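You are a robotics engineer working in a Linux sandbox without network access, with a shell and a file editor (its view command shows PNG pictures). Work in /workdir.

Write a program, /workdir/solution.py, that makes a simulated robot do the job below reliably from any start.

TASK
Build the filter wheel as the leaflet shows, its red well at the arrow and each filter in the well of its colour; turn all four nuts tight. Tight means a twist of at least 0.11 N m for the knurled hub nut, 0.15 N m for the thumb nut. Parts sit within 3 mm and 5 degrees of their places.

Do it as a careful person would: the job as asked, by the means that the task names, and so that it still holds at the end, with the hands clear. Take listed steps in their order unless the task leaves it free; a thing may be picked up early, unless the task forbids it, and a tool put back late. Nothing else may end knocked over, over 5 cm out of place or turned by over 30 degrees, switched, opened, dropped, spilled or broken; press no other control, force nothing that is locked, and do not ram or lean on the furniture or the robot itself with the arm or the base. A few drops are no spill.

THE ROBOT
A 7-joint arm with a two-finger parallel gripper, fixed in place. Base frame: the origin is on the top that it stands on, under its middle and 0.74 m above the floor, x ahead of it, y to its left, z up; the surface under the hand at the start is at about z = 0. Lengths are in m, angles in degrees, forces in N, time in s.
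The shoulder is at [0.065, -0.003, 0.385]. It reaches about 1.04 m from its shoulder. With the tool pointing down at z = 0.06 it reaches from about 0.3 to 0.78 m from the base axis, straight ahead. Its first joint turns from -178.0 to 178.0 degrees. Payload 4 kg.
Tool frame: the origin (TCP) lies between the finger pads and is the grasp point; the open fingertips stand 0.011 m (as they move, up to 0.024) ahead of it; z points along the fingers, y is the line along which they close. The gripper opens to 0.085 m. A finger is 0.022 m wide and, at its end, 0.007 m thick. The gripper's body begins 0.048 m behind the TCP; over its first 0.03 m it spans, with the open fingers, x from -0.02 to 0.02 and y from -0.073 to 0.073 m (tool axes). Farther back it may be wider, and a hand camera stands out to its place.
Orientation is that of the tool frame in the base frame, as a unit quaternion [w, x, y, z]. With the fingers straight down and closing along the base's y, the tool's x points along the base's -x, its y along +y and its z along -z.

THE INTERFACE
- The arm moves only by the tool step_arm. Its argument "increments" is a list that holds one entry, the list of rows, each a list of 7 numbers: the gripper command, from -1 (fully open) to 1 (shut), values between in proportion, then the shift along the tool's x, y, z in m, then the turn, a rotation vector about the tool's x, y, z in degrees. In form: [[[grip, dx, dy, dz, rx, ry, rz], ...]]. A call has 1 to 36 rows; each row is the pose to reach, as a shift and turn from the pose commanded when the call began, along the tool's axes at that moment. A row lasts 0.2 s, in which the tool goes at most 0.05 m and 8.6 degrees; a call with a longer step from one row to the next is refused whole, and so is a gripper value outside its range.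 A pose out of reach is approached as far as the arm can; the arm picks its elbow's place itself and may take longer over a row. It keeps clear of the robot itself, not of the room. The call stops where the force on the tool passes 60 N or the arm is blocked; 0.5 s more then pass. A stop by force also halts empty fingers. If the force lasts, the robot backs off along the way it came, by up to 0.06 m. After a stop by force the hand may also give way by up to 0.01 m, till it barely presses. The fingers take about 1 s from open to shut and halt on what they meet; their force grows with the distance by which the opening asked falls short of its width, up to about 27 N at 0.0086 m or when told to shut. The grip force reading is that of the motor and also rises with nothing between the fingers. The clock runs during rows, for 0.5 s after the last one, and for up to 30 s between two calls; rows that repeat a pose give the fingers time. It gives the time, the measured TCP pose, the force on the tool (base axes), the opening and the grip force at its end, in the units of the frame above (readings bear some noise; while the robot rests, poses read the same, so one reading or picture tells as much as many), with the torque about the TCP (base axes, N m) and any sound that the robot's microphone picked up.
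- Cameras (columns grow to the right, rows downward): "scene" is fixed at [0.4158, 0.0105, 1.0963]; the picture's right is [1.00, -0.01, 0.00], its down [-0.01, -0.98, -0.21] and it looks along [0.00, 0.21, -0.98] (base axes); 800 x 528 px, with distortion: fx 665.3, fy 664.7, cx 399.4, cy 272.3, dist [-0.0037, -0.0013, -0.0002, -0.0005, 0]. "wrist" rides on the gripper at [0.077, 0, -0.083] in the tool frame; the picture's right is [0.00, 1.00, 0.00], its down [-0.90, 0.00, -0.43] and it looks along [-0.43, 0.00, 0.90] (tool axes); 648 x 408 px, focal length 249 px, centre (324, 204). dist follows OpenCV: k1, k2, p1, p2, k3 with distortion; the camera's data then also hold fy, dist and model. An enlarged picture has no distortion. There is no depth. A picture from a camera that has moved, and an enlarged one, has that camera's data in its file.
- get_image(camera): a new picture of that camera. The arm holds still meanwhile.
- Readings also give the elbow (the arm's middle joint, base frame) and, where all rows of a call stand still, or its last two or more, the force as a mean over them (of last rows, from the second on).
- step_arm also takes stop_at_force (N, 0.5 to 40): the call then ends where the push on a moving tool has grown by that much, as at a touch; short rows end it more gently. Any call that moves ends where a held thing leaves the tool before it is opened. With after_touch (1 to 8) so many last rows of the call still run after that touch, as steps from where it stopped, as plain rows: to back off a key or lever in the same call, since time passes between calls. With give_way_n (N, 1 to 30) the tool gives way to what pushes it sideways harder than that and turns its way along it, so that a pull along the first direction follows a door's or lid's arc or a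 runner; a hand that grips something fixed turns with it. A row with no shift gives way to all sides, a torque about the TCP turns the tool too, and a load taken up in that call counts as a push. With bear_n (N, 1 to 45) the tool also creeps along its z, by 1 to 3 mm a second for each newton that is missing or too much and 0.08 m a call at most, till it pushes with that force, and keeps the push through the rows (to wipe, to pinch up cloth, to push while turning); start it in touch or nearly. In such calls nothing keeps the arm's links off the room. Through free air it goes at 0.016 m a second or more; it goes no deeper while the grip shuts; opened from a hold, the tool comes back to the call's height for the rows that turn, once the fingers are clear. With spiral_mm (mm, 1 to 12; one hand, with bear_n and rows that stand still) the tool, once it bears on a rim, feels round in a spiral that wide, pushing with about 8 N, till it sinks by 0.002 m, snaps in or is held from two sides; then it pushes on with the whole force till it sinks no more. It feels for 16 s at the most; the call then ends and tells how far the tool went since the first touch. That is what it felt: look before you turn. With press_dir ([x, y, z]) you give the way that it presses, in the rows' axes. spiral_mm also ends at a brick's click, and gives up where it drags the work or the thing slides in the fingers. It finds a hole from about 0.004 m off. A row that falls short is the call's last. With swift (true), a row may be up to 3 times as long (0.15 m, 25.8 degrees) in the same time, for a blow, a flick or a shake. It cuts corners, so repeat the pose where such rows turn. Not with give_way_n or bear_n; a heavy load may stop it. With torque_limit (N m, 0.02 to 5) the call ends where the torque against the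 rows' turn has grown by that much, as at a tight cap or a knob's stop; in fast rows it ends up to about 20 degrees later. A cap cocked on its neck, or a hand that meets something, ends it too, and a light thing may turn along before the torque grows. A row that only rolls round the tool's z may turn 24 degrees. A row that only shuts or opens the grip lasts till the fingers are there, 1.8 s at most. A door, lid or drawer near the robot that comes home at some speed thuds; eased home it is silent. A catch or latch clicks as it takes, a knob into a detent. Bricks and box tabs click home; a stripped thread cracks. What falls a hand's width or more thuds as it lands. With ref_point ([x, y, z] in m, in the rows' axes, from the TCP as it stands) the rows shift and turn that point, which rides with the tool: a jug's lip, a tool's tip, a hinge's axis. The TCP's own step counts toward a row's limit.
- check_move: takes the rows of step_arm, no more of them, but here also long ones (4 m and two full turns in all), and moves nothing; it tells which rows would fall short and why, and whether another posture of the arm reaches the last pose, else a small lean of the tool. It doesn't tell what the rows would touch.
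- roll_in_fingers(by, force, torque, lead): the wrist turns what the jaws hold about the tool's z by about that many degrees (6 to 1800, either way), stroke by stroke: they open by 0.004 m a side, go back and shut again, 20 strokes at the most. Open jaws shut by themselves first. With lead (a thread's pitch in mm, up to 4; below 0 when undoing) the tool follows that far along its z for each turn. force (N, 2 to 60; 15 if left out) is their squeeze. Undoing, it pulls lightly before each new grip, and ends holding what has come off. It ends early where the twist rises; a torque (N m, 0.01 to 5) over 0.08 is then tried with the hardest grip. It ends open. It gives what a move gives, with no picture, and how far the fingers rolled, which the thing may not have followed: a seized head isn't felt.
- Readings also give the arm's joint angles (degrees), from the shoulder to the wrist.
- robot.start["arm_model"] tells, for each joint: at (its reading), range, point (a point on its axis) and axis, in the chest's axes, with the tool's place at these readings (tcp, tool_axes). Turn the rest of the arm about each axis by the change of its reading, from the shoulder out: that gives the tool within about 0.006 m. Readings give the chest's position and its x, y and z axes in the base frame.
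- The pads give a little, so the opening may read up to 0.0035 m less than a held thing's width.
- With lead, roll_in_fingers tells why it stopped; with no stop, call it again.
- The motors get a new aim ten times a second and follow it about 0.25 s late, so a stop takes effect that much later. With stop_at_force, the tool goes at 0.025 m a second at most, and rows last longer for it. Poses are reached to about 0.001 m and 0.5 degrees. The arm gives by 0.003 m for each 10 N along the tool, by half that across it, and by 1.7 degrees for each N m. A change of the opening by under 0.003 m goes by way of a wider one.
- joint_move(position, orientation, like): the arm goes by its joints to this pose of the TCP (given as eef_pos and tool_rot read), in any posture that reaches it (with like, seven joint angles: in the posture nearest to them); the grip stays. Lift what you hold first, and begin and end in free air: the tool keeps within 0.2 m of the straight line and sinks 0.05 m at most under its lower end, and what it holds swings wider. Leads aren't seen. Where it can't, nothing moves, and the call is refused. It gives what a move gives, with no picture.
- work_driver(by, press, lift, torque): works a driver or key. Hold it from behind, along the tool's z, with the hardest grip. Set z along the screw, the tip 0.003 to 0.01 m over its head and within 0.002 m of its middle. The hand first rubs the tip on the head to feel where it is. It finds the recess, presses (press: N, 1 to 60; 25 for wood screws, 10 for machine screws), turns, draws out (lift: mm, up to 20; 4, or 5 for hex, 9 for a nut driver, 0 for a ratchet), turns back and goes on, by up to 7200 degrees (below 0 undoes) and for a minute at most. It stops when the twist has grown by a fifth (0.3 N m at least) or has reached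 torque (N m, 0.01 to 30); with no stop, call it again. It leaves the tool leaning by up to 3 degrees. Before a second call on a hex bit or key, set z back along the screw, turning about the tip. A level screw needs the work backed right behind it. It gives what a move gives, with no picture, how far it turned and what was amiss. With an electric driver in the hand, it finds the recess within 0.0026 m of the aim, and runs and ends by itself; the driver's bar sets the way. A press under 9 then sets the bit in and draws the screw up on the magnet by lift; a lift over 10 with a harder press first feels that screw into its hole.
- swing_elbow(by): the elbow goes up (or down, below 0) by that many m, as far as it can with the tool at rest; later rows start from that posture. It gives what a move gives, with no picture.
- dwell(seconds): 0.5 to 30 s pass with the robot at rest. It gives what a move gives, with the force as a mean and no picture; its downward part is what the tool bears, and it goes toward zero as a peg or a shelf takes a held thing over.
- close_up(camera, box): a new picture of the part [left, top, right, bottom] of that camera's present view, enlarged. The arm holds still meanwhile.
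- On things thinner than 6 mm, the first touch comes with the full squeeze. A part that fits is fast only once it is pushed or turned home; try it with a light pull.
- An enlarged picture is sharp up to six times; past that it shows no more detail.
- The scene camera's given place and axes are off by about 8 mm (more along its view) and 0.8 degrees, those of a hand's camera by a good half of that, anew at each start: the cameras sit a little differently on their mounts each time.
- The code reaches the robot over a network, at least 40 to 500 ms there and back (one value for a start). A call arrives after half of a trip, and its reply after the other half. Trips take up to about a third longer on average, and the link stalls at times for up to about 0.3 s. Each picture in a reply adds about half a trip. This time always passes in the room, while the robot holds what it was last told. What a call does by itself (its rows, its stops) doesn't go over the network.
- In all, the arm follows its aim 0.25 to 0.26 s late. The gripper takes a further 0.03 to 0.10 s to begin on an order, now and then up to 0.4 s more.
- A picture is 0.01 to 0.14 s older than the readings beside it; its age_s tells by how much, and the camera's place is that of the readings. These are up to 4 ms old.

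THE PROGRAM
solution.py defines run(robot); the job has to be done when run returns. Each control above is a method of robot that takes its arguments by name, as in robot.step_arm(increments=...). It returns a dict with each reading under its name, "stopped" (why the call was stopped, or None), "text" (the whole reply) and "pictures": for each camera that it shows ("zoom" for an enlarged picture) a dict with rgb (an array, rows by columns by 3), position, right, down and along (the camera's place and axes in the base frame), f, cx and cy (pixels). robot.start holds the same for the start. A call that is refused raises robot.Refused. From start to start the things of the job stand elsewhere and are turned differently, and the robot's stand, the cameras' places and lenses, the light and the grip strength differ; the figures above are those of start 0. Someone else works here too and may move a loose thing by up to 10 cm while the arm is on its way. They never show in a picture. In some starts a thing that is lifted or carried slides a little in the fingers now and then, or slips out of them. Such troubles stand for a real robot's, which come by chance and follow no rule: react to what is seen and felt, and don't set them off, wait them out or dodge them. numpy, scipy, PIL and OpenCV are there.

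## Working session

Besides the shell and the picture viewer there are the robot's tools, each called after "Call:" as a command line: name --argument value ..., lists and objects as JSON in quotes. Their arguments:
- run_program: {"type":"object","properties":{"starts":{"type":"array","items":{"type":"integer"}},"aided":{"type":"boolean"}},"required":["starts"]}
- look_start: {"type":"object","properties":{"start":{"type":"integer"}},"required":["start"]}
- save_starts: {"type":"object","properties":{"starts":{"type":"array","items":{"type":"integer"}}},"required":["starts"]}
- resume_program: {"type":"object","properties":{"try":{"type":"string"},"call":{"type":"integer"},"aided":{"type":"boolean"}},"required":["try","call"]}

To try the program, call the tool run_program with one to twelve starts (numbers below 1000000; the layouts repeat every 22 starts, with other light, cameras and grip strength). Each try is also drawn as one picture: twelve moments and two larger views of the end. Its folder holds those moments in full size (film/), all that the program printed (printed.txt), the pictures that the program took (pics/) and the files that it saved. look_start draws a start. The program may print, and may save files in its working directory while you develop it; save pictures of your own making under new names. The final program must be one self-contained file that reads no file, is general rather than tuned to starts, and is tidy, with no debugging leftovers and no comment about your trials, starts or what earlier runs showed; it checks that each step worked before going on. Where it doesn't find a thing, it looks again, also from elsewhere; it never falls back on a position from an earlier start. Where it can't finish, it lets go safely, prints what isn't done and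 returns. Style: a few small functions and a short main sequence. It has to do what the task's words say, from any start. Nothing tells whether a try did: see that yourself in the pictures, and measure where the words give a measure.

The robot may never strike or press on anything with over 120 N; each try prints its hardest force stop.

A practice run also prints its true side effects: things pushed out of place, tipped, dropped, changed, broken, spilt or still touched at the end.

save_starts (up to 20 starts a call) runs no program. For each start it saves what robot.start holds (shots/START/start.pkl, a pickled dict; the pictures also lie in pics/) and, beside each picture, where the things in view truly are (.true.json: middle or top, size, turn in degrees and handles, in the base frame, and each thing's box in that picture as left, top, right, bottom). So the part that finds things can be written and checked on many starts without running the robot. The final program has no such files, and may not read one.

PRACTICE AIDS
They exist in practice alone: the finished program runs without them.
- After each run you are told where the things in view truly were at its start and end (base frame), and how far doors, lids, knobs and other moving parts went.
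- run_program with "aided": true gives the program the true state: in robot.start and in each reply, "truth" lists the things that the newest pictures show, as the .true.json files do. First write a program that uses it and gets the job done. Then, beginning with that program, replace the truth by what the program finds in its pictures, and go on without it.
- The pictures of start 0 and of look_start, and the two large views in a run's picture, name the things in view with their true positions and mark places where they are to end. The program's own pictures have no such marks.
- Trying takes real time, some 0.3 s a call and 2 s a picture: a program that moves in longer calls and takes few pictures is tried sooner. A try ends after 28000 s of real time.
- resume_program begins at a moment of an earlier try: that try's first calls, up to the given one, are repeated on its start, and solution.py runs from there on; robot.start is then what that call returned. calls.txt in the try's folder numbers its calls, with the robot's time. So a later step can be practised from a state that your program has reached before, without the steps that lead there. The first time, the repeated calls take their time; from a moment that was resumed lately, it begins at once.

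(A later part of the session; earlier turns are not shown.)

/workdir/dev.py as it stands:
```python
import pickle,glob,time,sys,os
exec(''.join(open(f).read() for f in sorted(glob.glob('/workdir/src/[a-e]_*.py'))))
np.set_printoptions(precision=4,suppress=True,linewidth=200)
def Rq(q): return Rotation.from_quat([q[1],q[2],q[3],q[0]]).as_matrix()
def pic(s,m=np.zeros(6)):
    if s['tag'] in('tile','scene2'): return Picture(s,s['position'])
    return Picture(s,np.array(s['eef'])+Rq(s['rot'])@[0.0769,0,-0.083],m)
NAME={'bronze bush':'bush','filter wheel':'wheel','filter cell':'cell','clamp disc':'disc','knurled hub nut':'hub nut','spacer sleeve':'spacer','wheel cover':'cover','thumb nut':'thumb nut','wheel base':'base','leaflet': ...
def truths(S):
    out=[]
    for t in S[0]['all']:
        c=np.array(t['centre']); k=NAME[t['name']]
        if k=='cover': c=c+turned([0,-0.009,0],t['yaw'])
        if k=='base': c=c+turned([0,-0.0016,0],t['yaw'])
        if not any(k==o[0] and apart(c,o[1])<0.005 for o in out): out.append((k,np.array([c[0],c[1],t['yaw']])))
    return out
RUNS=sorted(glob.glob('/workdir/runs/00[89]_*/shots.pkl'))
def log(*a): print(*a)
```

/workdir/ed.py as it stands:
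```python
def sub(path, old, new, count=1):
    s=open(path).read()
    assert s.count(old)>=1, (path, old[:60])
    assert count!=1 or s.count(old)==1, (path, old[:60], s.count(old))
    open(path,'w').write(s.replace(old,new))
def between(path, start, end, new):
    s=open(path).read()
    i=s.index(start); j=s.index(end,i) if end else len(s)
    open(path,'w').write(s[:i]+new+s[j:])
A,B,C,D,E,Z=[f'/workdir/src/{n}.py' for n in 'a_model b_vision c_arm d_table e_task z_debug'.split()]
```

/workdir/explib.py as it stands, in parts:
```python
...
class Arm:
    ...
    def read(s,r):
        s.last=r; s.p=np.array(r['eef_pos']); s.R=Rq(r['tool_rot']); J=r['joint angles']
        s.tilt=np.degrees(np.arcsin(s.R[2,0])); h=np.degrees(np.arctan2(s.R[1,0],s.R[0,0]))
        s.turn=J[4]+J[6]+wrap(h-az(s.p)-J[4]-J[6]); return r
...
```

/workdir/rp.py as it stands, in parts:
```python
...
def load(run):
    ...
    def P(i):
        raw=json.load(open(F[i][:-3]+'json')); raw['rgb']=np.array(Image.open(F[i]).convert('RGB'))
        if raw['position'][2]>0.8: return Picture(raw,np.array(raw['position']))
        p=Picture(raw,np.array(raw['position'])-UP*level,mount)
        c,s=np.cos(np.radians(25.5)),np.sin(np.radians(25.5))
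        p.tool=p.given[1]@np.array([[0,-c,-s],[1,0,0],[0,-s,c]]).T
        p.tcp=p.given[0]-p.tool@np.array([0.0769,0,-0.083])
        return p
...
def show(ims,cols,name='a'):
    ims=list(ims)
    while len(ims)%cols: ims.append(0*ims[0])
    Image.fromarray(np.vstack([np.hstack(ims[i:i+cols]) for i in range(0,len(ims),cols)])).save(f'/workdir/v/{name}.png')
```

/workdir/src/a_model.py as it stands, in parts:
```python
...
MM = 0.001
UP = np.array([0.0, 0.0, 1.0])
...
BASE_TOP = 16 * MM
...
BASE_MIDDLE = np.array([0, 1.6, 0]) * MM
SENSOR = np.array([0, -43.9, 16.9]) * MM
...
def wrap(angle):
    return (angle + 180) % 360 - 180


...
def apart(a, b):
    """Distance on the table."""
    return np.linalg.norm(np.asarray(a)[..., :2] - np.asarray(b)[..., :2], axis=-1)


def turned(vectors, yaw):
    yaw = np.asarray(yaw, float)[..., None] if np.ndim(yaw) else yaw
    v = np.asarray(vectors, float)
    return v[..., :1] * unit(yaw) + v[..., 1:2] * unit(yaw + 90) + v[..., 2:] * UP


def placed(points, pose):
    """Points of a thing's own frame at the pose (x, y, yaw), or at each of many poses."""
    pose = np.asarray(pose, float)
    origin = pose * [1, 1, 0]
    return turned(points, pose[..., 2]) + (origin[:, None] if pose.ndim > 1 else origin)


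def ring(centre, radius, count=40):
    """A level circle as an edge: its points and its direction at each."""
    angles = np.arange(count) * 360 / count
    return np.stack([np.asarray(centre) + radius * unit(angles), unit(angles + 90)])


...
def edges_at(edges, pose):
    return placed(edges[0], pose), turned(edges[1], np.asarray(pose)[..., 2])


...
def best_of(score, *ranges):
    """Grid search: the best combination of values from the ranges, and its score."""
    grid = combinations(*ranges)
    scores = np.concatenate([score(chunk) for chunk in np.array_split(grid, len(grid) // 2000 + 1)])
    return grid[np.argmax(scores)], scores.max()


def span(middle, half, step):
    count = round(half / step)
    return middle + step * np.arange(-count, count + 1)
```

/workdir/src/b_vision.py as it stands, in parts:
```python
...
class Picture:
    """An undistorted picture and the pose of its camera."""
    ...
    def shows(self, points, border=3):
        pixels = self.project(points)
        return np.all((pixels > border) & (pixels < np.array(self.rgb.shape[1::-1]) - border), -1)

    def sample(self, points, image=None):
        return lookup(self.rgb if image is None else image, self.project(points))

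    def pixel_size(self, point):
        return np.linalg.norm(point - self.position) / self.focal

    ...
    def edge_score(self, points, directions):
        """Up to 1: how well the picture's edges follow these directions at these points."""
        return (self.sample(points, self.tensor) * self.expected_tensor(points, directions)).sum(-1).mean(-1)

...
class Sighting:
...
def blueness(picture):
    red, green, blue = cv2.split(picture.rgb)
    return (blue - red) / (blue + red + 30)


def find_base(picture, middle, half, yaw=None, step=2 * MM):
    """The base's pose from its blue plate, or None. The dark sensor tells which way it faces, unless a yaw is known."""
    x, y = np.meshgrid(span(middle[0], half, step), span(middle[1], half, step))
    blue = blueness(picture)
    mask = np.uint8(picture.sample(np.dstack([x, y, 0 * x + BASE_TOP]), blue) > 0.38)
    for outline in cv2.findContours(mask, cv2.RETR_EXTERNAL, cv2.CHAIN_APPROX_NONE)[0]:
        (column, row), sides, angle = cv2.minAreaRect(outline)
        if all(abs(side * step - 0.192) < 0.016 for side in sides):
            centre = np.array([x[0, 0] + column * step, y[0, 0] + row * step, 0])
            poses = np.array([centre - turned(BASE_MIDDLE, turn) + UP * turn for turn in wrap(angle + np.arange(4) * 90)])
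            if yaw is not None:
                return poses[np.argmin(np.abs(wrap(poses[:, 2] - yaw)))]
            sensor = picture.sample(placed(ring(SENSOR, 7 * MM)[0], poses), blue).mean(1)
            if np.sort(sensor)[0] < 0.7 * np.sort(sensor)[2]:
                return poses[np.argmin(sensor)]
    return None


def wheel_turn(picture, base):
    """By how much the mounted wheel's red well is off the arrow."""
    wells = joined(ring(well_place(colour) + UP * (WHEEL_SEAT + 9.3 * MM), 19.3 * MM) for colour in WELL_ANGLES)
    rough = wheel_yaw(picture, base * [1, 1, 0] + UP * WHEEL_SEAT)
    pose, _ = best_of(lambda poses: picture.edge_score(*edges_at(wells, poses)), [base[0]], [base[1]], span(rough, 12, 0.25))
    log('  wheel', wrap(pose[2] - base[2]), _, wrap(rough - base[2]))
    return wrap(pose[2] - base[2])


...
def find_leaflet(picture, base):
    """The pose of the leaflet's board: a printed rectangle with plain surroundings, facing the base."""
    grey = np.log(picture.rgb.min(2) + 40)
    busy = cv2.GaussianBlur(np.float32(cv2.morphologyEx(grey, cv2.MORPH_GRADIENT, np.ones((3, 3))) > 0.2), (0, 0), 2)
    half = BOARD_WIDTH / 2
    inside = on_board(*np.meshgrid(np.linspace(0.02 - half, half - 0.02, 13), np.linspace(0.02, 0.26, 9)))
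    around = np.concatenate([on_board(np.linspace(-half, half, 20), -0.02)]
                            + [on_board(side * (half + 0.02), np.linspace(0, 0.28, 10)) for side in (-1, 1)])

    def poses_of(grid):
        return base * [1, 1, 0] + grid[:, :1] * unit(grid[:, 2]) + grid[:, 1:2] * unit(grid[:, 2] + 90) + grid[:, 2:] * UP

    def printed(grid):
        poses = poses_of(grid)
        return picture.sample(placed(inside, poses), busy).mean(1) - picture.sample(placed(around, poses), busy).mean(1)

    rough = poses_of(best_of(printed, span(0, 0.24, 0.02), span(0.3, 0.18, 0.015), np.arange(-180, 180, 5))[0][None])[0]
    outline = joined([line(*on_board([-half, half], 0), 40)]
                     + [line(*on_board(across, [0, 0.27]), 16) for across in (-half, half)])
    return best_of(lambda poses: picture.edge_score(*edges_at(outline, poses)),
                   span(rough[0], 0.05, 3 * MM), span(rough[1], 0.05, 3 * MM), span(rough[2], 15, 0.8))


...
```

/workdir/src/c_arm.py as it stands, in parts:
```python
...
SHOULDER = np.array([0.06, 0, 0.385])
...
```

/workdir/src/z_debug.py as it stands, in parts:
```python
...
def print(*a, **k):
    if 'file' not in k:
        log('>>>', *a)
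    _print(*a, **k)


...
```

```bash
cd /workdir && ls runs/032_start257/pics; cat rp.py; ls shots | wc -l; ls shots | tr '\n' ' '; cat runs/032_start249/log.txt; grep -h "SETTLE\|SKIPPED\|calibration" runs/032_*/log.txt
```

```text
000_scene.json
000_scene.png
000_wrist.json
000_wrist.png
002_zoom.json
002_zoom.png
005_zoom.json
005_zoom.png
007_zoom.json
007_zoom.png
010_zoom.json
010_zoom.png
exec(open('/workdir/dev.py').read())
import json,re
from PIL import Image
def load(run):
    d=glob.glob(f'/workdir/runs/{run}')[0]
    l=[x for x in open(d+'/log.txt') if '] calibration' in x or x.startswith('calibration')][-1].split('calibration')[1]
    v=[float(x) for x in re.findall(r'-?\d+\.?\d*(?:e-?\d+)?',l)]
    mount=np.array(v[:6])*1e-3; base=np.array(v[6:9]); level=v[9]
    F=sorted(glob.glob(d+'/pics/*_zoom.png'))
    def P(i):
        raw=json.load(open(F[i][:-3]+'json')); raw['rgb']=np.array(Image.open(F[i]).convert('RGB'))
        if raw['position'][2]>0.8: return Picture(raw,np.array(raw['position']))
        p=Picture(raw,np.array(raw['position'])-UP*level,mount)
        c,s=np.cos(np.radians(25.5)),np.sin(np.radians(25.5))
        p.tool=p.given[1]@np.array([[0,-c,-s],[1,0,0],[0,-s,c]]).T
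        p.tcp=p.given[0]-p.tool@np.array([0.0769,0,-0.083])
        return p
    P.n=len(F); P.base=base; P.F=F; P.d=d
    return P
def draw(p,edges,k=2,matched=None):
    im=cv2.resize(np.uint8(p.rgb),None,fx=k,fy=k,interpolation=cv2.INTER_CUBIC)
    for i,q in enumerate(p.project(edges[0])):
        cv2.circle(im,tuple(np.int32(np.clip((q+0.5)*k*4-2,-1e5,1e5)).tolist()),4,(0,255,0) if matched is None or matched[i] else (255,0,255),-1,cv2.LINE_AA,2)
    return im
def show(ims,cols,name='a'):
    ims=list(ims)
    while len(ims)%cols: ims.append(0*ims[0])
    Image.fromarray(np.vstack([np.hstack(ims[i:i+cols]) for i in range(0,len(ims),cols)])).save(f'/workdir/v/{name}.png')
40
0 1 10 11 12 13 14 15 16 17 18 19 2 20 21 22 23 24 25 26 27 28 29 3 30 31 32 33 34 35 36 37 38 39 4 5 6 7 8 9 [1/-1]   SETTLE [1.335 4.623 2.7  ]
[2/-1]   SETTLED [1.835 4.623 2.8  ]
[3/-1]   SETTLE [-2.176 -3.47  -1.5  ]
[4/-1]   SETTLED [-1.676 -3.47  -1.5  ]
[16/9]   view 0 0 [56.3, 39.7, 34.9, 90.1, -25.0, 58.3, 20.7]
[20/10]   ELBOW -0.1003 -0.0752 None [20.2, 34.5, -21.9, 143.6, -27.8, -27.6, 27.4]
[20/10]   view 0 28 [20.2, 34.5, -21.9, 143.6, -27.8, -27.6, 27.4]
[24/11]   ELBOW 0.2177 0.032 None [41.3, 43.5, 12.3, 92.8, -11.8, 45.1, -109.1]
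[24/11]   view -120 0 [41.3, 43.5, 12.3, 92.8, -11.8, 45.1, -109.1]
[27/12]   view -40 0 [27.2, 41.0, -8.3, 108.3, 10.9, 31.4, -48.1]
[31/13]   ELBOW -0.1683 -0.0062 None [32.9, 39.0, -0.3, 108.8, 0.0, 32.1, 111.7]
[31/13]   view 110 0 [32.9, 39.0, -0.3, 108.8, 0.0, 32.1, 111.7]
[34/14]   view 0 -20 [48.6, 61.7, 31.8, 59.2, -24.9, 85.9, 14.3]
[35/15] calibration [ 1.718 -5.785  1.046 -6.93   7.365 -3.255] [ 0.447  0.274 88.03 ] -0.0012 0.9402 6
[35/15] >>> bearings [ 0.447  0.274 88.03 ] 17 64.1 [48.6, 61.7, 31.8, 59.2, -24.9, 85.9, 14.3]
[1/-1]   SETTLE [1.335 4.623 2.7  ]
[2/-1]   SETTLED [1.835 4.623 2.8  ]
[3/-1]   SETTLE [-2.176 -3.47  -1.5  ]
[4/-1]   SETTLED [-1.676 -3.47  -1.5  ]
[35/15] calibration [ 1.718 -5.785  1.046 -6.93   7.365 -3.255] [ 0.447  0.274 88.03 ] -0.0012 0.9402 6
[15/10] VIEW SKIPPED 0 28 the arm finds no way to get there [25.0, 29.9, -9.6, 102.6, 6.6, 48.0, -5.9]
[28/14] calibration [ 0.78  -2.335 -5.444 -3.598 -5.413 -0.751] [0.415 0.231 1.099] -0.0021 0.9727 5
[15/10] VIEW SKIPPED 0 28 the arm finds no way to get there [-31.0, 26.9, -10.4, 108.3, 6.6, 45.5, -6.4]
[28/14] calibration [ -0.515   2.232 -10.32   -5.795   5.31   -0.648] [ 0.434 -0.145 42.643] -0.0013 0.9506 5
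[14/10] VIEW SKIPPED 0 28 the arm finds no way to get there [-27.1, 34.4, -24.9, 97.7, 17.6, 51.9, -15.5]
[27/14] calibration [-2.861 -1.674 -6.275 -1.611  6.135 -0.026] [  0.479  -0.074 -44.019] -0.0013 0.9595 5
[15/10] VIEW SKIPPED 0 28 the arm finds no way to get there [45.1, 33.2, 9.2, 95.8, -6.6, 51.5, 6.0]
[29/14] calibration [-0.363  1.101 -1.632  3.912  8.283 -3.116] [ 0.385  0.294 -0.42 ] -0.0013 0.9 5
[15/10] VIEW SKIPPED 0 28 the arm finds no way to get there [57.5, 34.9, 25.8, 95.5, -17.8, 54.0, 15.8]
[29/14] calibration [ 3.098 -1.206 -3.57   0.369 -0.334 -8.881] [0.4   0.3   1.513] -0.0014 0.9676 5
[32/15] calibration [ 3.667  3.118  5.363  0.084  2.171 -1.079] [ 0.448  0.305 -1.662] -0.0013 0.9411 6
[32/15] calibration [  0.616   1.573  -3.55   -2.098 -24.142   7.952] [0.465 0.295 0.848] -0.0008 0.8925 6
[15/10] VIEW SKIPPED 0 28 the arm finds no way to get there [53.0, 27.9, 30.9, 109.9, -19.1, 47.2, 19.2]
[29/14] calibration [ 1.69  -2.661  8.152 -4.685 -2.503 -7.238] [   0.387    0.211 -101.452] -0.0011 0.973 5
[15/10] VIEW SKIPPED 0 28 the arm finds no way to get there [12.6, 25.8, 25.8, 112.1, -15.2, 45.4, 15.3]
[29/14] calibration [-2.67  -1.665 -2.087  6.973 -2.312  1.648] [  0.433  -0.011 -41.789] 0.0009 0.9423 5
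[16/10] VIEW SKIPPED 0 28 the arm finds no way to get there [62.2, 34.4, 27.3, 96.7, -18.8, 53.4, 16.9]
[30/14] calibration [ 3.432 -0.327 -9.831 -8.329 -5.756  1.287] [ 0.388  0.315 -0.038] -0.0004 0.85 4
```

```bash
cd /workdir && cat pv2.py; ls runs/032_start257/
```

```text
import sys,glob
from PIL import Image,ImageDraw
cols=int(sys.argv[1]); W=int(sys.argv[2]); H=W*408//648
sel=[]
for a in sys.argv[3:]:
    d,idx=a.split(':')
    F=sorted(glob.glob(f'/workdir/runs/*{d}/pics/*_zoom.png')) if '_' not in d else sorted(glob.glob(f'/workdir/runs/{d}/pics/*_zoom.png'))
    for t in idx.split(','):
        r=range(int(t.split('-')[0]),int(t.split('-')[1])+1) if '-' in t[1:] else [int(t)]
        sel+=[(d,n,F[n]) for n in r if n<len(F)]
im=Image.new('RGB',(W*cols,H*((len(sel)+cols-1)//cols)))
for i,(d,n,f) in enumerate(sel):
    p=Image.open(f).convert('RGB').resize((W,H),Image.LANCZOS); ImageDraw.Draw(p).text((3,3),f'{d[-3:]} {n}',fill=(255,0,255),font_size=16); im.paste(p,((i%cols)*W,(i//cols)*H))
im.save('/workdir/v/a.png')
calls.txt
film
film.png
log.txt
pics
printed.txt
solution.py
```

```bash
cd /workdir && python3 pv2.py 2 700 032_start257:0-1; cat dev.py | head -50
```

```text
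import pickle,glob,time,sys,os
exec(''.join(open(f).read() for f in sorted(glob.glob('/workdir/src/[a-e]_*.py'))))
np.set_printoptions(precision=4,suppress=True,linewidth=200)
def Rq(q): return Rotation.from_quat([q[1],q[2],q[3],q[0]]).as_matrix()
def pic(s,m=np.zeros(6)):
    if s['tag'] in('tile','scene2'): return Picture(s,s['position'])
    return Picture(s,np.array(s['eef'])+Rq(s['rot'])@[0.0769,0,-0.083],m)
NAME={'bronze bush':'bush','filter wheel':'wheel','filter cell':'cell','clamp disc':'disc','knurled hub nut':'hub nut','spacer sleeve':'spacer','wheel cover':'cover','thumb nut':'thumb nut','wheel base':'base','leaflet':'leaflet','magnifying glass':'leaflet'}
def truths(S):
    out=[]
    for t in S[0]['all']:
        c=np.array(t['centre']); k=NAME[t['name']]
        if k=='cover': c=c+turned([0,-0.009,0],t['yaw'])
        if k=='base': c=c+turned([0,-0.0016,0],t['yaw'])
        if not any(k==o[0] and apart(c,o[1])<0.005 for o in out): out.append((k,np.array([c[0],c[1],t['yaw']])))
    return out
RUNS=sorted(glob.glob('/workdir/runs/00[89]_*/shots.pkl'))
def log(*a): print(*a)
```

View /workdir/v/a.png

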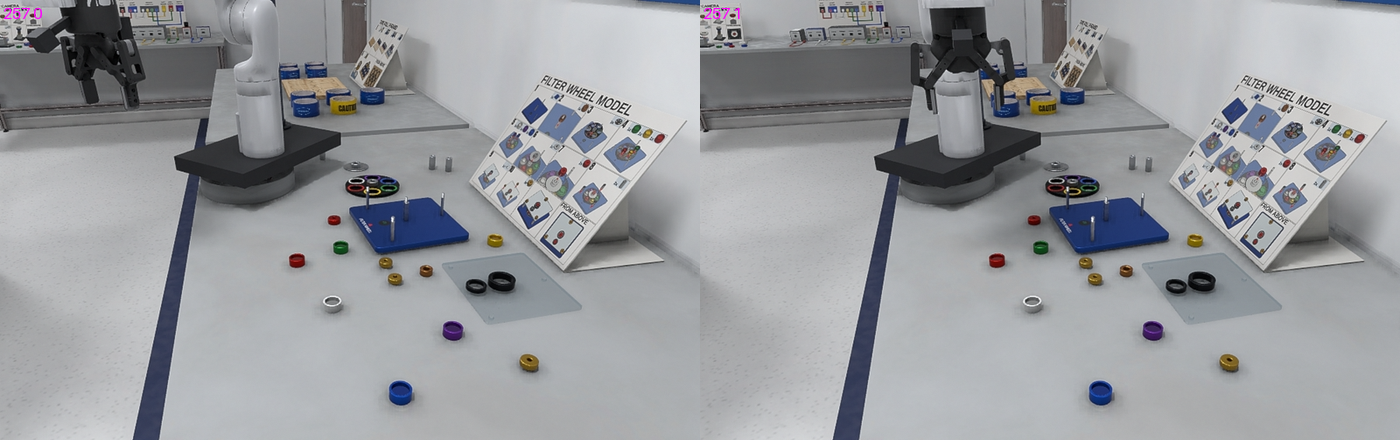

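```bash
cd /workdir && cat > t1.py <<'E'
exec(open('/workdir/dev.py').read())
import json
from PIL import Image
F=sorted(glob.glob('runs/032_start257/pics/*_zoom.png'))
raw=json.load(open(F[0][:-3]+'json')); raw['rgb']=np.array(Image.open(F[0]).convert('RGB'))
p=Picture(raw,np.array(raw['position'])); print(raw['position'],raw['along'])
middle=SHOULDER+[0.3,0.1,0]; half=0.7; step=2*MM
x, y = np.meshgrid(span(middle[0], half, step), span(middle[1], half, step))
blue = blueness(p)
mask = np.uint8(p.sample(np.dstack([x, y, 0 * x + BASE_TOP]), blue) > 0.38)
for outline in cv2.findContours(mask, cv2.RETR_EXTERNAL, cv2.CHAIN_APPROX_NONE)[0]:
    (column, row), sides, angle = cv2.minAreaRect(outline)
    if min(sides)*step>0.08: print(x[0,0]+column*step,y[0,0]+row*step,np.array(sides)*step,angle)
E
python3 t1.py
```

```text
[0.8514, -0.8241, 0.4852] [-0.4932, 0.7448, -0.4495]
0.42347723388671865 0.03338708496093745 [0.1958 0.2139] 49.53777313232422
```

Call:
save_starts --starts '[5000,5001,5002,5003,5004,5005,5006,5007,5008,5009,5010,5011,5012,5013,5014,5015,5016,5017,5018,5019]'

```text
shots/5000: start.pkl, pics/000_scene.true.json, pics/000_wrist.true.json
shots/5001: start.pkl, pics/000_scene.true.json, pics/000_wrist.true.json
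shots/5002: start.pkl, pics/000_scene.true.json, pics/000_wrist.true.json
shots/5003: start.pkl, pics/000_scene.true.json, pics/000_wrist.true.json
shots/5004: start.pkl, pics/000_scene.true.json, pics/000_wrist.true.json
shots/5005: start.pkl, pics/000_scene.true.json, pics/000_wrist.true.json
shots/5006: start.pkl, pics/000_scene.true.json, pics/000_wrist.true.json
shots/5007: start.pkl, pics/000_scene.true.json, pics/000_wrist.true.json
shots/5008: start.pkl, pics/000_scene.true.json, pics/000_wrist.true.json
shots/5009: start.pkl, pics/000_scene.true.json, pics/000_wrist.true.json
shots/5010: start.pkl, pics/000_scene.true.json, pics/000_wrist.true.json
shots/5011: start.pkl, pics/000_scene.true.json, pics/000_wrist.true.json
shots/5012: start.pkl, pics/000_scene.true.json, pics/000_wrist.true.json
shots/5013: start.pkl, pics/000_scene.true.json, pics/000_wrist.true.json
shots/5014: start.pkl, pics/000_scene.true.json, pics/000_wrist.true.json
shots/5015: start.pkl, pics/000_scene.true.json, pics/000_wrist.true.json
shots/5016: start.pkl, pics/000_scene.true.json, pics/000_wrist.true.json
shots/5017: start.pkl, pics/000_scene.true.json, pics/000_wrist.true.json
shots/5018: start.pkl, pics/000_scene.true.json, pics/000_wrist.true.json
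shots/5019: start.pkl, pics/000_scene.true.json, pics/000_wrist.true.json
```

Call:
save_starts --starts '[5020,5021,5022,5023,5024,5025,5026,5027,5028,5029,5030,5031,5032,5033,5034,5035,5036,5037,5038,5039]'

```text
shots/5020: start.pkl, pics/000_scene.true.json, pics/000_wrist.true.json
shots/5021: start.pkl, pics/000_scene.true.json, pics/000_wrist.true.json
shots/5022: start.pkl, pics/000_scene.true.json, pics/000_wrist.true.json
shots/5023: start.pkl, pics/000_scene.true.json, pics/000_wrist.true.json
shots/5024: start.pkl, pics/000_scene.true.json, pics/000_wrist.true.json
shots/5025: start.pkl, pics/000_scene.true.json, pics/000_wrist.true.json
shots/5026: start.pkl, pics/000_scene.true.json, pics/000_wrist.true.json
shots/5027: start.pkl, pics/000_scene.true.json, pics/000_wrist.true.json
shots/5028: start.pkl, pics/000_scene.true.json, pics/000_wrist.true.json
shots/5029: start.pkl, pics/000_scene.true.json, pics/000_wrist.true.json
shots/5030: start.pkl, pics/000_scene.true.json, pics/000_wrist.true.json
shots/5031: start.pkl, pics/000_scene.true.json, pics/000_wrist.true.json
shots/5032: start.pkl, pics/000_scene.true.json, pics/000_wrist.true.json
shots/5033: start.pkl, pics/000_scene.true.json, pics/000_wrist.true.json
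shots/5034: start.pkl, pics/000_scene.true.json, pics/000_wrist.true.json
shots/5035: start.pkl, pics/000_scene.true.json, pics/000_wrist.true.json
shots/5036: start.pkl, pics/000_scene.true.json, pics/000_wrist.true.json
shots/5037: start.pkl, pics/000_scene.true.json, pics/000_wrist.true.json
shots/5038: start.pkl, pics/000_scene.true.json, pics/000_wrist.true.json
shots/5039: start.pkl, pics/000_scene.true.json, pics/000_wrist.true.json
```

```bash
cd /workdir; nproc; python3 - <<'E'
import pickle,json
s=pickle.load(open('shots/5000/start.pkl','rb'))
print({k:(v if k!='rgb' else v.shape) for k,v in s['pictures']['scene'].items()})
print(open('shots/5000/pics/000_scene.true.json').read()[:900])
E
```

```text
2
{'position': array([0.9875, 0.0129, 0.911 ]), 'right': array([0.4003, 0.9164, 0.    ]), 'down': array([ 0.7705, -0.3366, -0.5413]), 'along': array([-0.496 ,  0.2167, -0.8409]), 'f': 592.1, 'cx': 399.4, 'cy': 272.3, 'fy': 591.6, 'dist': array([-0.0037, -0.0013, -0.0002, -0.0005,  0.    ]), 'model': 'radial', 'age_s': 0.135, 'rgb': (528, 800, 3)}
{"time_s": 0.0, "things": [{"name": "wheel base", "centre": [0.378, 0.247, 0.035], "size": [0.19, 0.187, 0.069], "yaw": 0.0, "tilt": 0, "foot_top_z": [0.0, 0.069], "box": [318, 185, 445, 293]}, {"name": "bronze bush", "centre": [0.2, 0.486, 0.006], "size": [0.022, 0.021, 0.012], "yaw": -76.0, "tilt": 0, "foot_top_z": [0.0, 0.012], "box": [446, 133, 457, 144]}, {"name": "filter wheel", "centre": [0.143, 0.319, 0.009], "size": [0.128, 0.128, 0.018], "yaw": 19.0, "tilt": 0, "foot_top_z": [0.0, 0.018], "box": [338, 121, 399, 167]}, {"name": "filter cell", "centre": [0.79, 0.359, 0.008], "size": [0.028, 0.028, 0.015], "yaw": -170.0, "tilt": 0, "foot_top_z": [0.0, 0.015], "box": [536, 397, 556, 418]}, {"name": "filter cell", "centre":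 [0.783, 0.292, 0.008], "size": [0.028, 0.028, 0.015], "yaw": -55.0, "tilt": 0, "foot_top_z": [0.0, 0.015], "box": [497, 410, 517, 430]}, {"name": "filter cell", 
```

```bash
cd /workdir && cat > t2.py <<'E'
exec(open('/workdir/dev.py').read())
import json
def blobs(p,zs):
    middle=SHOULDER+[0.3,0.1,0]; half=0.7; step=2*MM
    x, y = np.meshgrid(span(middle[0], half, step), span(middle[1], half, step))
    blue = blueness(p)
    mask = np.uint8(np.min([p.sample(np.dstack([x, y, 0 * x + z]), blue) for z in zs],0) > 0.38)
    out=[]
    for outline in cv2.findContours(mask, cv2.RETR_EXTERNAL, cv2.CHAIN_APPROX_NONE)[0]:
        (column, row), sides, angle = cv2.minAreaRect(outline)
        if min(sides)*step>0.08: out.append((np.array([x[0,0]+column*step,y[0,0]+row*step]),np.sort(sides)*step*1e3,angle))
    return out,blue
for d in sorted(glob.glob('shots/*'),key=lambda d:int(d[6:])):
    s=pickle.load(open(d+'/start.pkl','rb')); raw=s['pictures']['scene']; p=Picture(raw,raw['position'])
    T=json.load(open(d+'/pics/000_scene.true.json'))['things']; b=[t for t in T if t['name']=='wheel base']
    if not b: print(d,'no base'); continue
    b=b[0]; c=np.array(b['centre']); el=np.degrees(np.arctan2(p.position[2],apart(p.position,c)))
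    line_=f'{d[6:]:5} el {el:3.0f} px {p.pixel_size(c)*1e3:.1f}'
    for zs in ([BASE_TOP],[BASE_TOP,4*MM]):
        o,blue=blobs(p,zs); o=[q for q in o if apart(q[0],c)<0.08]
        line_+=' | '+(' '.join(f'{q[1].round()} e{apart(q[0],c)*1e3:3.0f}' for q in o))
    f=find_base(p, SHOULDER + [0.3, 0.1, 0], 0.7)
    if f is not None:
        poses=np.array([f*[1,1,0]+turned(BASE_MIDDLE,f[2])-turned(BASE_MIDDLE,t)+UP*t for t in f[2]+np.arange(4)*90])
        sen=p.sample(placed(ring(SENSOR, 7 * MM)[0], poses), blue).mean(1)
        line_+=f' dyaw {wrap(f[2]-b["yaw"]):.0f} sens {sen.round(2)}'
    else: line_+=' NONE'
    print(line_)
E
python3 t2.py
```

```text
0     el  75 px 1.7 | [185. 188.] e  4 | [183. 188.] e  4 dyaw -1 sens [0.01 0.51 0.51 0.5 ]
1     el  66 px 1.9 | [192. 194.] e 35 | [189. 192.] e 37 dyaw -0 sens [0.07 0.54 0.54 0.53]
2     el  68 px 1.8 | [191. 193.] e 17 | [188. 193.] e 19 dyaw 0 sens [0.02 0.5  0.5  0.5 ]
3     el  63 px 1.9 | [186. 190.] e 13 | [185. 187.] e 16 dyaw -1 sens [0.11 0.54 0.53 0.53]
4     el  70 px 1.8 | [182. 184.] e 12 | [180. 182.] e 13 dyaw 0 sens [0.07 0.53 0.53 0.53]
5     el  68 px 1.5 | [184. 188.] e 14 | [182. 185.] e 14 dyaw -1 sens [0.08 0.53 0.54 0.54]
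6     el  70 px 1.5 | [182. 186.] e 20 | [180. 184.] e 19 dyaw 0 sens [0.03 0.52 0.52 0.52]
7     el  75 px 2.0 | [185. 187.] e 23 | [185. 185.] e 22 dyaw -0 sens [0.09 0.55 0.54 0.54]
8     el  70 px 2.1 | [182. 183.] e 22 | [179. 182.] e 21 dyaw 0 sens [0.03 0.48 0.48 0.06]
9     el  70 px 2.2 | [185. 187.] e  9 | [183. 185.] e 10 dyaw 0 sens [0.09 0.53 0.53 0.53]
10    el  72 px 2.0 | [183. 187.] e 12 | [183. 185.] e 13 dyaw 0 sens [0.09 0.52 0.52 0.52]
11    el  49 px 1.7 | [197. 198.] e 14 | [190. 192.] e 17 dyaw -0 sens [0.11 0.56 0.55 0.55]
12    el  72 px 2.1 | [184. 188.] e 17 | [182. 186.] e 18 dyaw -0 sens [0.05 0.51 0.52 0.52]
13    el  39 px 1.7 | [185. 191.] e 24 | [178. 180.] e 18 dyaw 1 sens [0.14 0.46 0.46 0.45]
14    el  76 px 2.1 | [181. 184.] e 13 | [178. 184.] e 14 dyaw -90 sens [0.03 0.09 0.53 0.27]
15    el  50 px 1.9 | [185. 186.] e  8 | [179. 180.] e  4 dyaw 1 sens [0.09 0.49 0.49 0.49]
16    el  79 px 1.8 | [183. 186.] e 13 | [182. 186.] e 13 dyaw 1 sens [0.02 0.51 0.51 0.51]
17    el  77 px 1.8 | [184. 187.] e  4 | [183. 186.] e  4 dyaw -0 sens [0.04 0.51 0.52 0.51]
18    el  73 px 1.9 | [182. 184.] e 15 | [180. 183.] e 15 dyaw -0 sens [0.06 0.53 0.53 0.52]
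19    el  66 px 2.2 | [176. 182.] e 23 | [174. 178.] e 23 NONE
20    el  70 px 1.8 | [186. 190.] e  7 | [184. 188.] e  8 dyaw 0 sens [0.09 0.55 0.55 0.55]
21    el  68 px 1.8 | [188. 188.] e 13 | [184. 188.] e 15 dyaw -1 sens [0.04 0.51 0.52 0.52]
22    el  69 px 1.8 | [186. 186.] e 22 | [182. 186.] e 21 dyaw 0 sens [0.08 0.54 0.55 0.55]
23    el  65 px 1.8 | [183. 184.] e 14 | [179. 182.] e 13 dyaw -1 sens [0.08 0.53 0.52 0.52]
24    el  76 px 2.0 | [181. 184.] e  8 | [179. 184.] e  7 dyaw -0 sens [0.02 0.49 0.49 0.48]
25    el  70 px 1.9 | [183. 187.] e  5 | [183. 184.] e  7 dyaw 0 sens [0.08 0.53 0.53 0.53]
26    el  68 px 1.9 | [186. 188.] e 19 | [184. 186.] e 21 dyaw 0 sens [0.04 0.51 0.51 0.51]
27    el  74 px 2.2 | [184. 186.] e 15 | [182. 185.] e 15 dyaw -1 sens [0.09 0.54 0.54 0.54]
28    el  75 px 2.0 | [82. 98.] e 69 |  NONE
29    el  67 px 1.8 | [185. 190.] e 13 | [185. 185.] e 15 dyaw 0 sens [0.09 0.53 0.53 0.53]
30    el  70 px 1.7 | [184. 188.] e 18 | [182. 188.] e 17 dyaw -2 sens [0.11 0.55 0.55 0.56]
31    el  76 px 1.6 | [183. 186.] e  4 | [181. 186.] e  3 dyaw 1 sens [0.07 0.54 0.54 0.54]
32    el  59 px 2.0 | [183. 183.] e 30 | [177. 182.] e 27 dyaw -0 sens [0.13 0.51 0.51 0.5 ]
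33    el  72 px 2.1 | [184. 187.] e 10 | [182. 186.] e 11 dyaw 1 sens [0.06 0.51 0.51 0.51]
34    el  73 px 2.1 | [182. 186.] e 20 | [178. 185.] e 19 dyaw -0 sens [-0.03 -0.    0.52  0.51]
35    el  48 px 1.7 | [184. 188.] e 16 | [178. 182.] e 15 dyaw -1 sens [0.11 0.49 0.49 0.49]
36    el  78 px 1.6 | [185. 187.] e 25 | [183. 188.] e 25 dyaw 0 sens [0.03 0.53 0.53 0.53]
37    el  38 px 1.9 | [182. 199.] e 11 | [178. 186.] e 10 dyaw -1 sens [0.21 0.51 0.5  0.48]
38    el  74 px 1.7 | [188. 190.] e 20 | [185. 190.] e 21 dyaw -0 sens [0.05 0.53 0.53 0.52]
39    el  76 px 2.2 | [181. 185.] e 12 | [180. 183.] e 12 dyaw -1 sens [0.07 0.51 0.51 0.52]
5000  el  54 px 1.8 | [184. 192.] e  9 | [182. 184.] e 12 dyaw 0 sens [0.06 0.5  0.49 0.49]
5001  el  70 px 1.7 | [184. 188.] e 21 | [184. 184.] e 21 dyaw 0 sens [0.04 0.52 0.52 0.51]
5002  el  71 px 1.8 | [188. 190.] e  7 | [185. 190.] e  6 dyaw 0 sens [0.11 0.57 0.56 0.56]
5003  el  72 px 2.1 | [182. 184.] e 10 | [180. 182.] e 12 dyaw -1 sens [0.04 0.5  0.49 0.49]
5004  el  75 px 2.2 | [182. 184.] e 10 | [180. 184.] e 11 dyaw -0 sens [0.07 0.51 0.51 0.51]
5005  el  73 px 1.5 | [185. 188.] e  5 | [184. 188.] e  5 dyaw -1 sens [0.03 0.53 0.53 0.53]
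5006  el  34 px 2.0 | [182. 196.] e 41 | [176. 181.] e 34 dyaw 1 sens [0.27 0.49 0.48 0.48]
5007  el  70 px 2.3 | [142. 185.] e 36 | [138. 183.] e 37 NONE
5008  el  35 px 2.0 | [182. 190.] e 41 | [175. 177.] e 34 dyaw -1 sens [0.25 0.49 0.48 0.48]
5009  el  33 px 2.5 | [184. 186.] e 41 | [172. 176.] e 33 dyaw 2 sens [0.27 0.46 0.44 0.44]
5010  el  77 px 1.8 | [185. 188.] e  8 | [183. 188.] e  8 dyaw -0 sens [0.  0.5 0.5 0.5]
5011  el  38 px 1.9 | [181. 182.] e 24 | [169. 175.] e 17 dyaw -2 sens [0.12 0.41 0.4  0.4 ]
5012  el  70 px 2.1 | [108. 113.] e 44 | [102. 105.] e 46 NONE
5013  el  67 px 1.6 | [178. 184.] e 29 | [176. 182.] e 29 dyaw 0 sens [0.03 0.49 0.49 0.49]
5014  el  77 px 1.6 | [184. 188.] e  7 | [182. 188.] e  7 dyaw 0 sens [0.02 0.52 0.52 0.52]
5015  el  51 px 2.2 | [182. 184.] e 16 | [176. 178.] e 12 dyaw 0 sens [0.24 0.55 0.55 0.55]
5016  el  69 px 2.0 | [186. 190.] e 13 | [186. 186.] e 14 dyaw 0 sens [0.09 0.54 0.54 0.53]
5017  el  72 px 1.9 | [182. 184.] e 19 | [181. 183.] e 18 dyaw 1 sens [0.11 0.55 0.55 0.55]
5018  el  68 px 1.7 | [187. 188.] e  9 | [183. 188.] e  8 dyaw 1 sens [0.07 0.53 0.52 0.53]
5019  el  74 px 2.1 | [187. 191.] e 11 | [187. 189.] e 11 dyaw 0 sens [0.1  0.55 0.55 0.55]
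5020  el  75 px 1.7 | [184. 188.] e 22 | [182. 188.] e 22 dyaw 0 sens [0.04 0.53 0.53 0.53]
5021  el  49 px 1.4 | [182. 189.] e 19 | [178. 182.] e 17 dyaw -0 sens [0.14 0.52 0.52 0.52]
5022  el  69 px 2.0 | [186. 188.] e 15 | [184. 186.] e 16 dyaw 0 sens [0.1  0.54 0.54 0.53]
5023  el  72 px 2.1 | [108. 188.] e 45 | [106. 186.] e 45 NONE
5024  el  78 px 1.7 | [187. 190.] e  5 | [185. 190.] e  6 dyaw -90 sens [-0.01 -0.    0.53  0.52]
5025  el  75 px 1.7 | [187. 189.] e 16 | [185. 189.] e 16 dyaw -0 sens [-0.01  0.5   0.5   0.5 ]
5026  el  72 px 1.9 | [184. 187.] e  1 | [182. 186.] e  2 dyaw -1 sens [-0.    0.49  0.49  0.49]
5027  el  70 px 2.2 | [157. 185.] e 22 | [156. 183.] e 21 NONE
5028  el  71 px 2.2 | [184. 188.] e 11 | [181. 186.] e 12 dyaw -0 sens [0.05 0.5  0.5  0.5 ]
5029  el  75 px 2.1 |  |  NONE
5030  el  75 px 2.2 | [150. 184.] e 25 | [148. 182.] e 27 NONE
5031  el  51 px 1.9 | [183. 187.] e  9 | [178. 182.] e  5 dyaw 0 sens [0.13 0.51 0.51 0.51]
5032  el  77 px 1.8 | [185. 188.] e 10 | [184. 188.] e 11 dyaw 0 sens [0.02 0.51 0.51 0.51]
5033  el  80 px 1.6 | [186. 189.] e  4 | [186. 188.] e  4 dyaw -1 sens [0.03 0.52 0.52 0.52]
5034  el  58 px 2.1 | [184. 187.] e 15 | [180. 183.] e 13 dyaw 0 sens [0.09 0.51 0.51 0.51]
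5035  el  42 px 1.9 | [184. 186.] e 37 | [176. 178.] e 36 dyaw 0 sens [0.16 0.48 0.46 0.46]
5036  el  73 px 1.7 | [184. 188.] e 16 | [182. 186.] e 15 dyaw 0 sens [0.06 0.53 0.53 0.53]
5037  el  68 px 2.2 |  |  NONE
5038  el  51 px 1.6 | [188. 190.] e 11 | [183. 185.] e 13 dyaw 0 sens [0.12 0.55 0.54 0.53]
5039  el  73 px 1.9 | [182. 185.] e 29 | [181. 184.] e 29 dyaw 1 sens [0.08 0.54 0.54 0.54]
```

```bash
cd /workdir && cat > t3.py <<'E'
exec(open('/workdir/rp.py').read())
rows=[]
for d in sorted(glob.glob('runs/0[23]*')):
    try: P=load(d[5:])
    except Exception as e: continue
    if P.n<12: continue
    out=[]
    for i in (0,10):
        p=P(i); b=blueness(p)
        if i==0:
            f=find_base(p,SHOULDER+[0.3,0.1,0],0.7,0)
            if f is None: out+=[np.nan]*4; continue
        else: f=P.base
        inner=placed(np.array([[x,y,16] for x in range(-70,71,10) for y in range(-70,71,10)])*MM,f)
        outer=ring(f*[1,1,0],0.16,100)[0]
        a,o=p.sample(inner,b),p.sample(outer[p.shows(outer)],b)
        out+=[np.percentile(a,20),np.median(a),np.median(o),np.percentile(o,70)]
    rows.append(out)
rows=np.array(rows); print(len(rows))
for q in (0,2,50,98,100): print(q,np.nanpercentile(rows,q,axis=0).round(2))
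E
python3 t3.py 2>&1 | tail -7
cat > t4.py <<'E'
exec(open('/workdir/dev.py').read())
import json
res=[]
for d in sorted(glob.glob('shots/*'),key=lambda d:int(d[6:])):
    s=pickle.load(open(d+'/start.pkl','rb')); raw=s['pictures']['scene']; p=Picture(raw,raw['position'])
    T=json.load(open(d+'/pics/000_scene.true.json'))['things']; b=[t for t in T if t['name']=='wheel base'][0]
    f=find_base(p, SHOULDER + [0.3, 0.1, 0], 0.7,0)
    if f is None: f=np.array(b['centre'])
    l,sc=find_leaflet(p,f)
    t=[t for t in T if t['name'] in('leaflet','magnifying glass')]
    el=np.degrees(np.arctan2(p.position[2],apart(p.position,f)))
    rel=turned((l-f)*[1,1,0],-l[2])
    print(d[6:],int(d[6:])%22,f'el {el:.0f} score {sc:.2f} yaw {l[2]:.0f} rel',rel[:2].round(3), [(turned((np.array(q['centre'])-l)*[1,1,0],-l[2])[:2].round(3).tolist(),round(wrap(q['yaw']-l[2]))) for q in t])
E
python3 t4.py | sort -k6 -n | head -32
```

```text
55
0 [ 0.41  0.43 -0.07 -0.07  0.46  0.47 -0.08 -0.08]
2 [ 0.43  0.44 -0.06 -0.06  0.47  0.47 -0.08 -0.08]
50 [ 0.52  0.52 -0.01 -0.01  0.51  0.52 -0.02 -0.02]
98 [0.55 0.56 0.03 0.03 0.55 0.56 0.04 0.04]
100 [0.55 0.56 0.03 0.03 0.55 0.56 0.04 0.04]
5026 10 el 72 score 0.35 yaw -45 rel [0.132 0.315] []
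38 16 el 74 score 0.37 yaw 1 rel [-0.014  0.101] []
26 4 el 68 score 0.45 yaw -4 rel [-0.042  0.21 ] []
5005 11 el 73 score 0.55 yaw -44 rel [-0.014  0.227] []
5003 9 el 71 score 0.59 yaw 1 rel [-0.073  0.217] [([-0.002, 0.1], -1)]
2 2 el 67 score 0.62 yaw -44 rel [-0.04   0.204] []
14 14 el 76 score 0.64 yaw -0 rel [-0.019  0.198] []
1 1 el 64 score 0.65 yaw -47 rel [-0.056  0.228] []
5029 13 el 75 score 0.65 yaw 2 rel [0.077 0.206] []
7 7 el 76 score 0.65 yaw -0 rel [-0.011  0.183] []
27 5 el 74 score 0.66 yaw 2 rel [-0.022  0.211] []
30 8 el 71 score 0.66 yaw -3 rel [-0.053  0.228] []
5037 21 el 68 score 0.66 yaw 2 rel [0.006 0.231] []
9 9 el 70 score 0.66 yaw 0 rel [-0.088  0.228] []
28 6 el 75 score 0.68 yaw 0 rel [0.001 0.279] []
5034 18 el 59 score 0.68 yaw -45 rel [-0.01   0.211] []
25 3 el 70 score 0.69 yaw 1 rel [-0.103  0.175] []
5001 7 el 70 score 0.69 yaw 0 rel [-0.011  0.184] []
5022 6 el 68 score 0.70 yaw 0 rel [0.014 0.277] []
18 18 el 74 score 0.71 yaw -45 rel [-0.006  0.199] []
21 21 el 67 score 0.71 yaw 1 rel [0.015 0.226] []
5033 17 el 81 score 0.71 yaw -0 rel [-0.024  0.264] []
6 6 el 71 score 0.71 yaw -1 rel [0.005 0.262] []
34 12 el 74 score 0.72 yaw 0 rel [-0.009  0.207] []
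5019 3 el 74 score 0.72 yaw 0 rel [-0.099  0.18 ] []
5035 19 el 42 score 0.72 yaw -1 rel [-0.023  0.204] []
11 11 el 48 score 0.73 yaw -44 rel [-0.011  0.234] []
3 3 el 63 score 0.73 yaw -1 rel [-0.112  0.178] []
5007 13 el 70 score 0.73 yaw 2 rel [0.092 0.218] []
5025 9 el 75 score 0.73 yaw -1 rel [-0.085  0.224] []
5028 12 el 71 score 0.73 yaw 0 rel [0.    0.216] []
12 12 el 71 score 0.74 yaw 0 rel [0.    0.216] []
```

```bash
cd /workdir && cat > t5.py <<'E'
exec(open('/workdir/rp.py').read())
seen=set();rows=[]
for d in sorted(glob.glob('runs/0*')):
    st=d.split('start')[-1]
    F=sorted(glob.glob(d+'/pics/*_zoom.png'))
    if st in seen or not F: continue
    raw=json.load(open(F[0][:-3]+'json'))
    if raw['f']>900 or raw['position'][2]<0.4 or abs(raw['cx']-324)>30 and abs(raw['cx']-400)>30: continue
    raw['rgb']=np.array(Image.open(F[0]).convert('RGB'))
    if np.linalg.norm(np.array(raw['position'])-json.load(open(d+'/pics/000_scene.json'))['position'])>0.01: continue
    seen.add(st); p=Picture(raw,np.array(raw['position']))
    f=find_base(p,SHOULDER+[0.3,0.1,0],0.7,0)
    if f is None: print(d,'no base'); continue
    l,sc=find_leaflet(p,f); rows.append((round(float(sc),2),d[5:],int(st)%22,turned((l-f)*[1,1,0],-l[2])[:2].round(3).tolist(),round(l[2])))
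print(len(rows))
for r in sorted(rows)[:8]: print(r)
ims=[cv2.resize(pickle.load(open(f'shots/{s}/start.pkl','rb'))['pictures']['scene']['rgb'],(500,330)) for s in (5026,38,26)]
show(ims,3)
E
python3 t5.py
```

```text
runs/032_start257 no base
83
(0.64, '025_start303', 17, [-0.029, 0.27], 0)
(0.69, '016_start113', 3, [-0.116, 0.188], 0)
(0.69, '029_start247', 5, [-0.037, 0.222], 0)
(0.7, '021_start228', 8, [-0.048, 0.23], -1)
(0.7, '024_start240', 20, [-0.046, 0.234], 0)
(0.7, '032_start258', 16, [-0.031, 0.216], 0)
(0.71, '032_start259', 17, [-0.034, 0.261], -1)
(0.73, '016_start111', 1, [-0.063, 0.221], -47)
```

View /workdir/v/a.png

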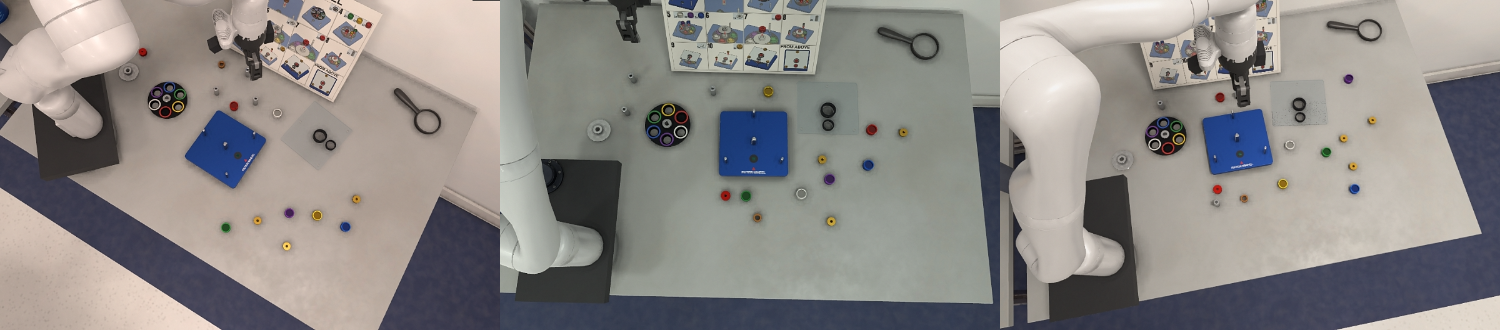

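```bash
cd /workdir && cat > fix2.py <<'E'
from ed import *
between(B,'def find_base(picture','def wheel_turn','''def find_base(picture, middle, half, yaw=None, step=2 * MM):
    """The base's pose from its blue plate, or None. The dark sensor tells which way it faces, unless a yaw is known."""
    x, y = np.meshgrid(span(middle[0], half, step), span(middle[1], half, step))
    blue = blueness(picture)
    mask = np.uint8(np.minimum(*(picture.sample(np.dstack([x, y, 0 * x + z]), blue) for z in (6 * MM, BASE_TOP))) > 0.28)
    cv2.drawContours(mask, cv2.findContours(mask, cv2.RETR_EXTERNAL, cv2.CHAIN_APPROX_NONE)[0], -1, 1, cv2.FILLED)
    mask = cv2.morphologyEx(mask, cv2.MORPH_OPEN, cv2.getStructuringElement(cv2.MORPH_ELLIPSE, (21, 21)))
    for outline in cv2.findContours(mask, cv2.RETR_EXTERNAL, cv2.CHAIN_APPROX_NONE)[0]:
        (column, row), sides, angle = cv2.minAreaRect(outline)
        if all(abs(side * step - 0.19) < 0.027 for side in sides) and cv2.contourArea(outline) > 0.75 * np.prod(sides):
            centre = np.array([x[0, 0] + column * step, y[0, 0] + row * step, 0])
            poses = np.array([centre - turned(BASE_MIDDLE, turn) + UP * turn for turn in wrap(angle + np.arange(4) * 90)])
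            if yaw is not None:
                return poses[np.argmin(np.abs(wrap(poses[:, 2] - yaw)))]
            sensor = picture.sample(placed(ring(SENSOR, 7 * MM)[0], poses), blue).mean(1)
            if np.sort(sensor)[0] < 0.7 * np.sort(sensor)[1]:
                return poses[np.argmin(sensor)]
    return None


''')
sub(B,'''    def printed(grid):
        poses = poses_of(grid)
        return picture.sample(placed(inside, poses), busy).mean(1) - picture.sample(placed(around, poses), busy).mean(1)
''','''    def in_view(points):
        """The share of these points that the picture shows, but no less than a third."""
        return np.maximum(picture.shows(points, 0).mean(1), 1 / 3)

    def printed(grid):
        on, off = (placed(points, poses_of(grid)) for points in (inside, around))
        return picture.sample(on, busy).mean(1) / in_view(on) - picture.sample(off, busy).mean(1) / in_view(off)
''')
sub(B,'''    return best_of(lambda poses: picture.edge_score(*edges_at(outline, poses)),
''','''    return best_of(lambda poses: picture.edge_score(*edges_at(outline, poses)) / in_view(placed(outline[0], poses)),
''')
E
python3 fix2.py && cat > t6.py <<'E'
exec(open('/workdir/rp.py').read())
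items=[]
for d in sorted(glob.glob('shots/*'),key=lambda d:int(d[6:])):
    s=pickle.load(open(d+'/start.pkl','rb')); raw=s['pictures']['scene']
    T=json.load(open(d+'/pics/000_scene.true.json'))['things']; b=[t for t in T if t['name']=='wheel base'][0]
    items.append(('s'+d[6:],int(d[6:])%22,Picture(raw,raw['position']),np.array(b['centre'])))
seen=set()
for d in sorted(glob.glob('runs/0*')):
    st=d.split('start')[-1]
    F=sorted(glob.glob(d+'/pics/*_zoom.png'))
    if st in seen or not F: continue
    raw=json.load(open(F[0][:-3]+'json'))
    if raw['f']>900 or np.linalg.norm(np.array(raw['position'])-json.load(open(d+'/pics/000_scene.json'))['position'])>0.01: continue
    raw['rgb']=np.array(Image.open(F[0]).convert('RGB')); seen.add(st)
    items.append(('r'+st,int(st)%22,Picture(raw,np.array(raw['position'])),None))
by={}
for name,lay,p,c in items:
    f=find_base(p,SHOULDER+[0.3,0.1,0],0.7,0)
    if f is None:
        print(name,'no base')
        if c is None: continue
        f=c
    l,sc=find_leaflet(p,f); by.setdefault(lay,[]).append((name,round(float(sc),2),*(turned((l-f)*[1,1,0],-l[2])[:2]*1e3),l[2]))
for lay,v in sorted(by.items()):
    a=np.array([r[1:] for r in v]); m=np.median(a,0)
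    print(lay,len(v),m.round(2),[(r[0],r[1],np.round(np.array(r[2:])-m[1:]).tolist()) for r in v if r[1]<0.6 or np.abs(np.array(r[2:4])-m[1:3]).max()>20 or abs(r[4]-m[3])>3.5])
E
time python3 t6.py
```

```text
Still running in the background as job /tmp/bash_jobs.1000/3f2122afe7cd (pid 10835).
```

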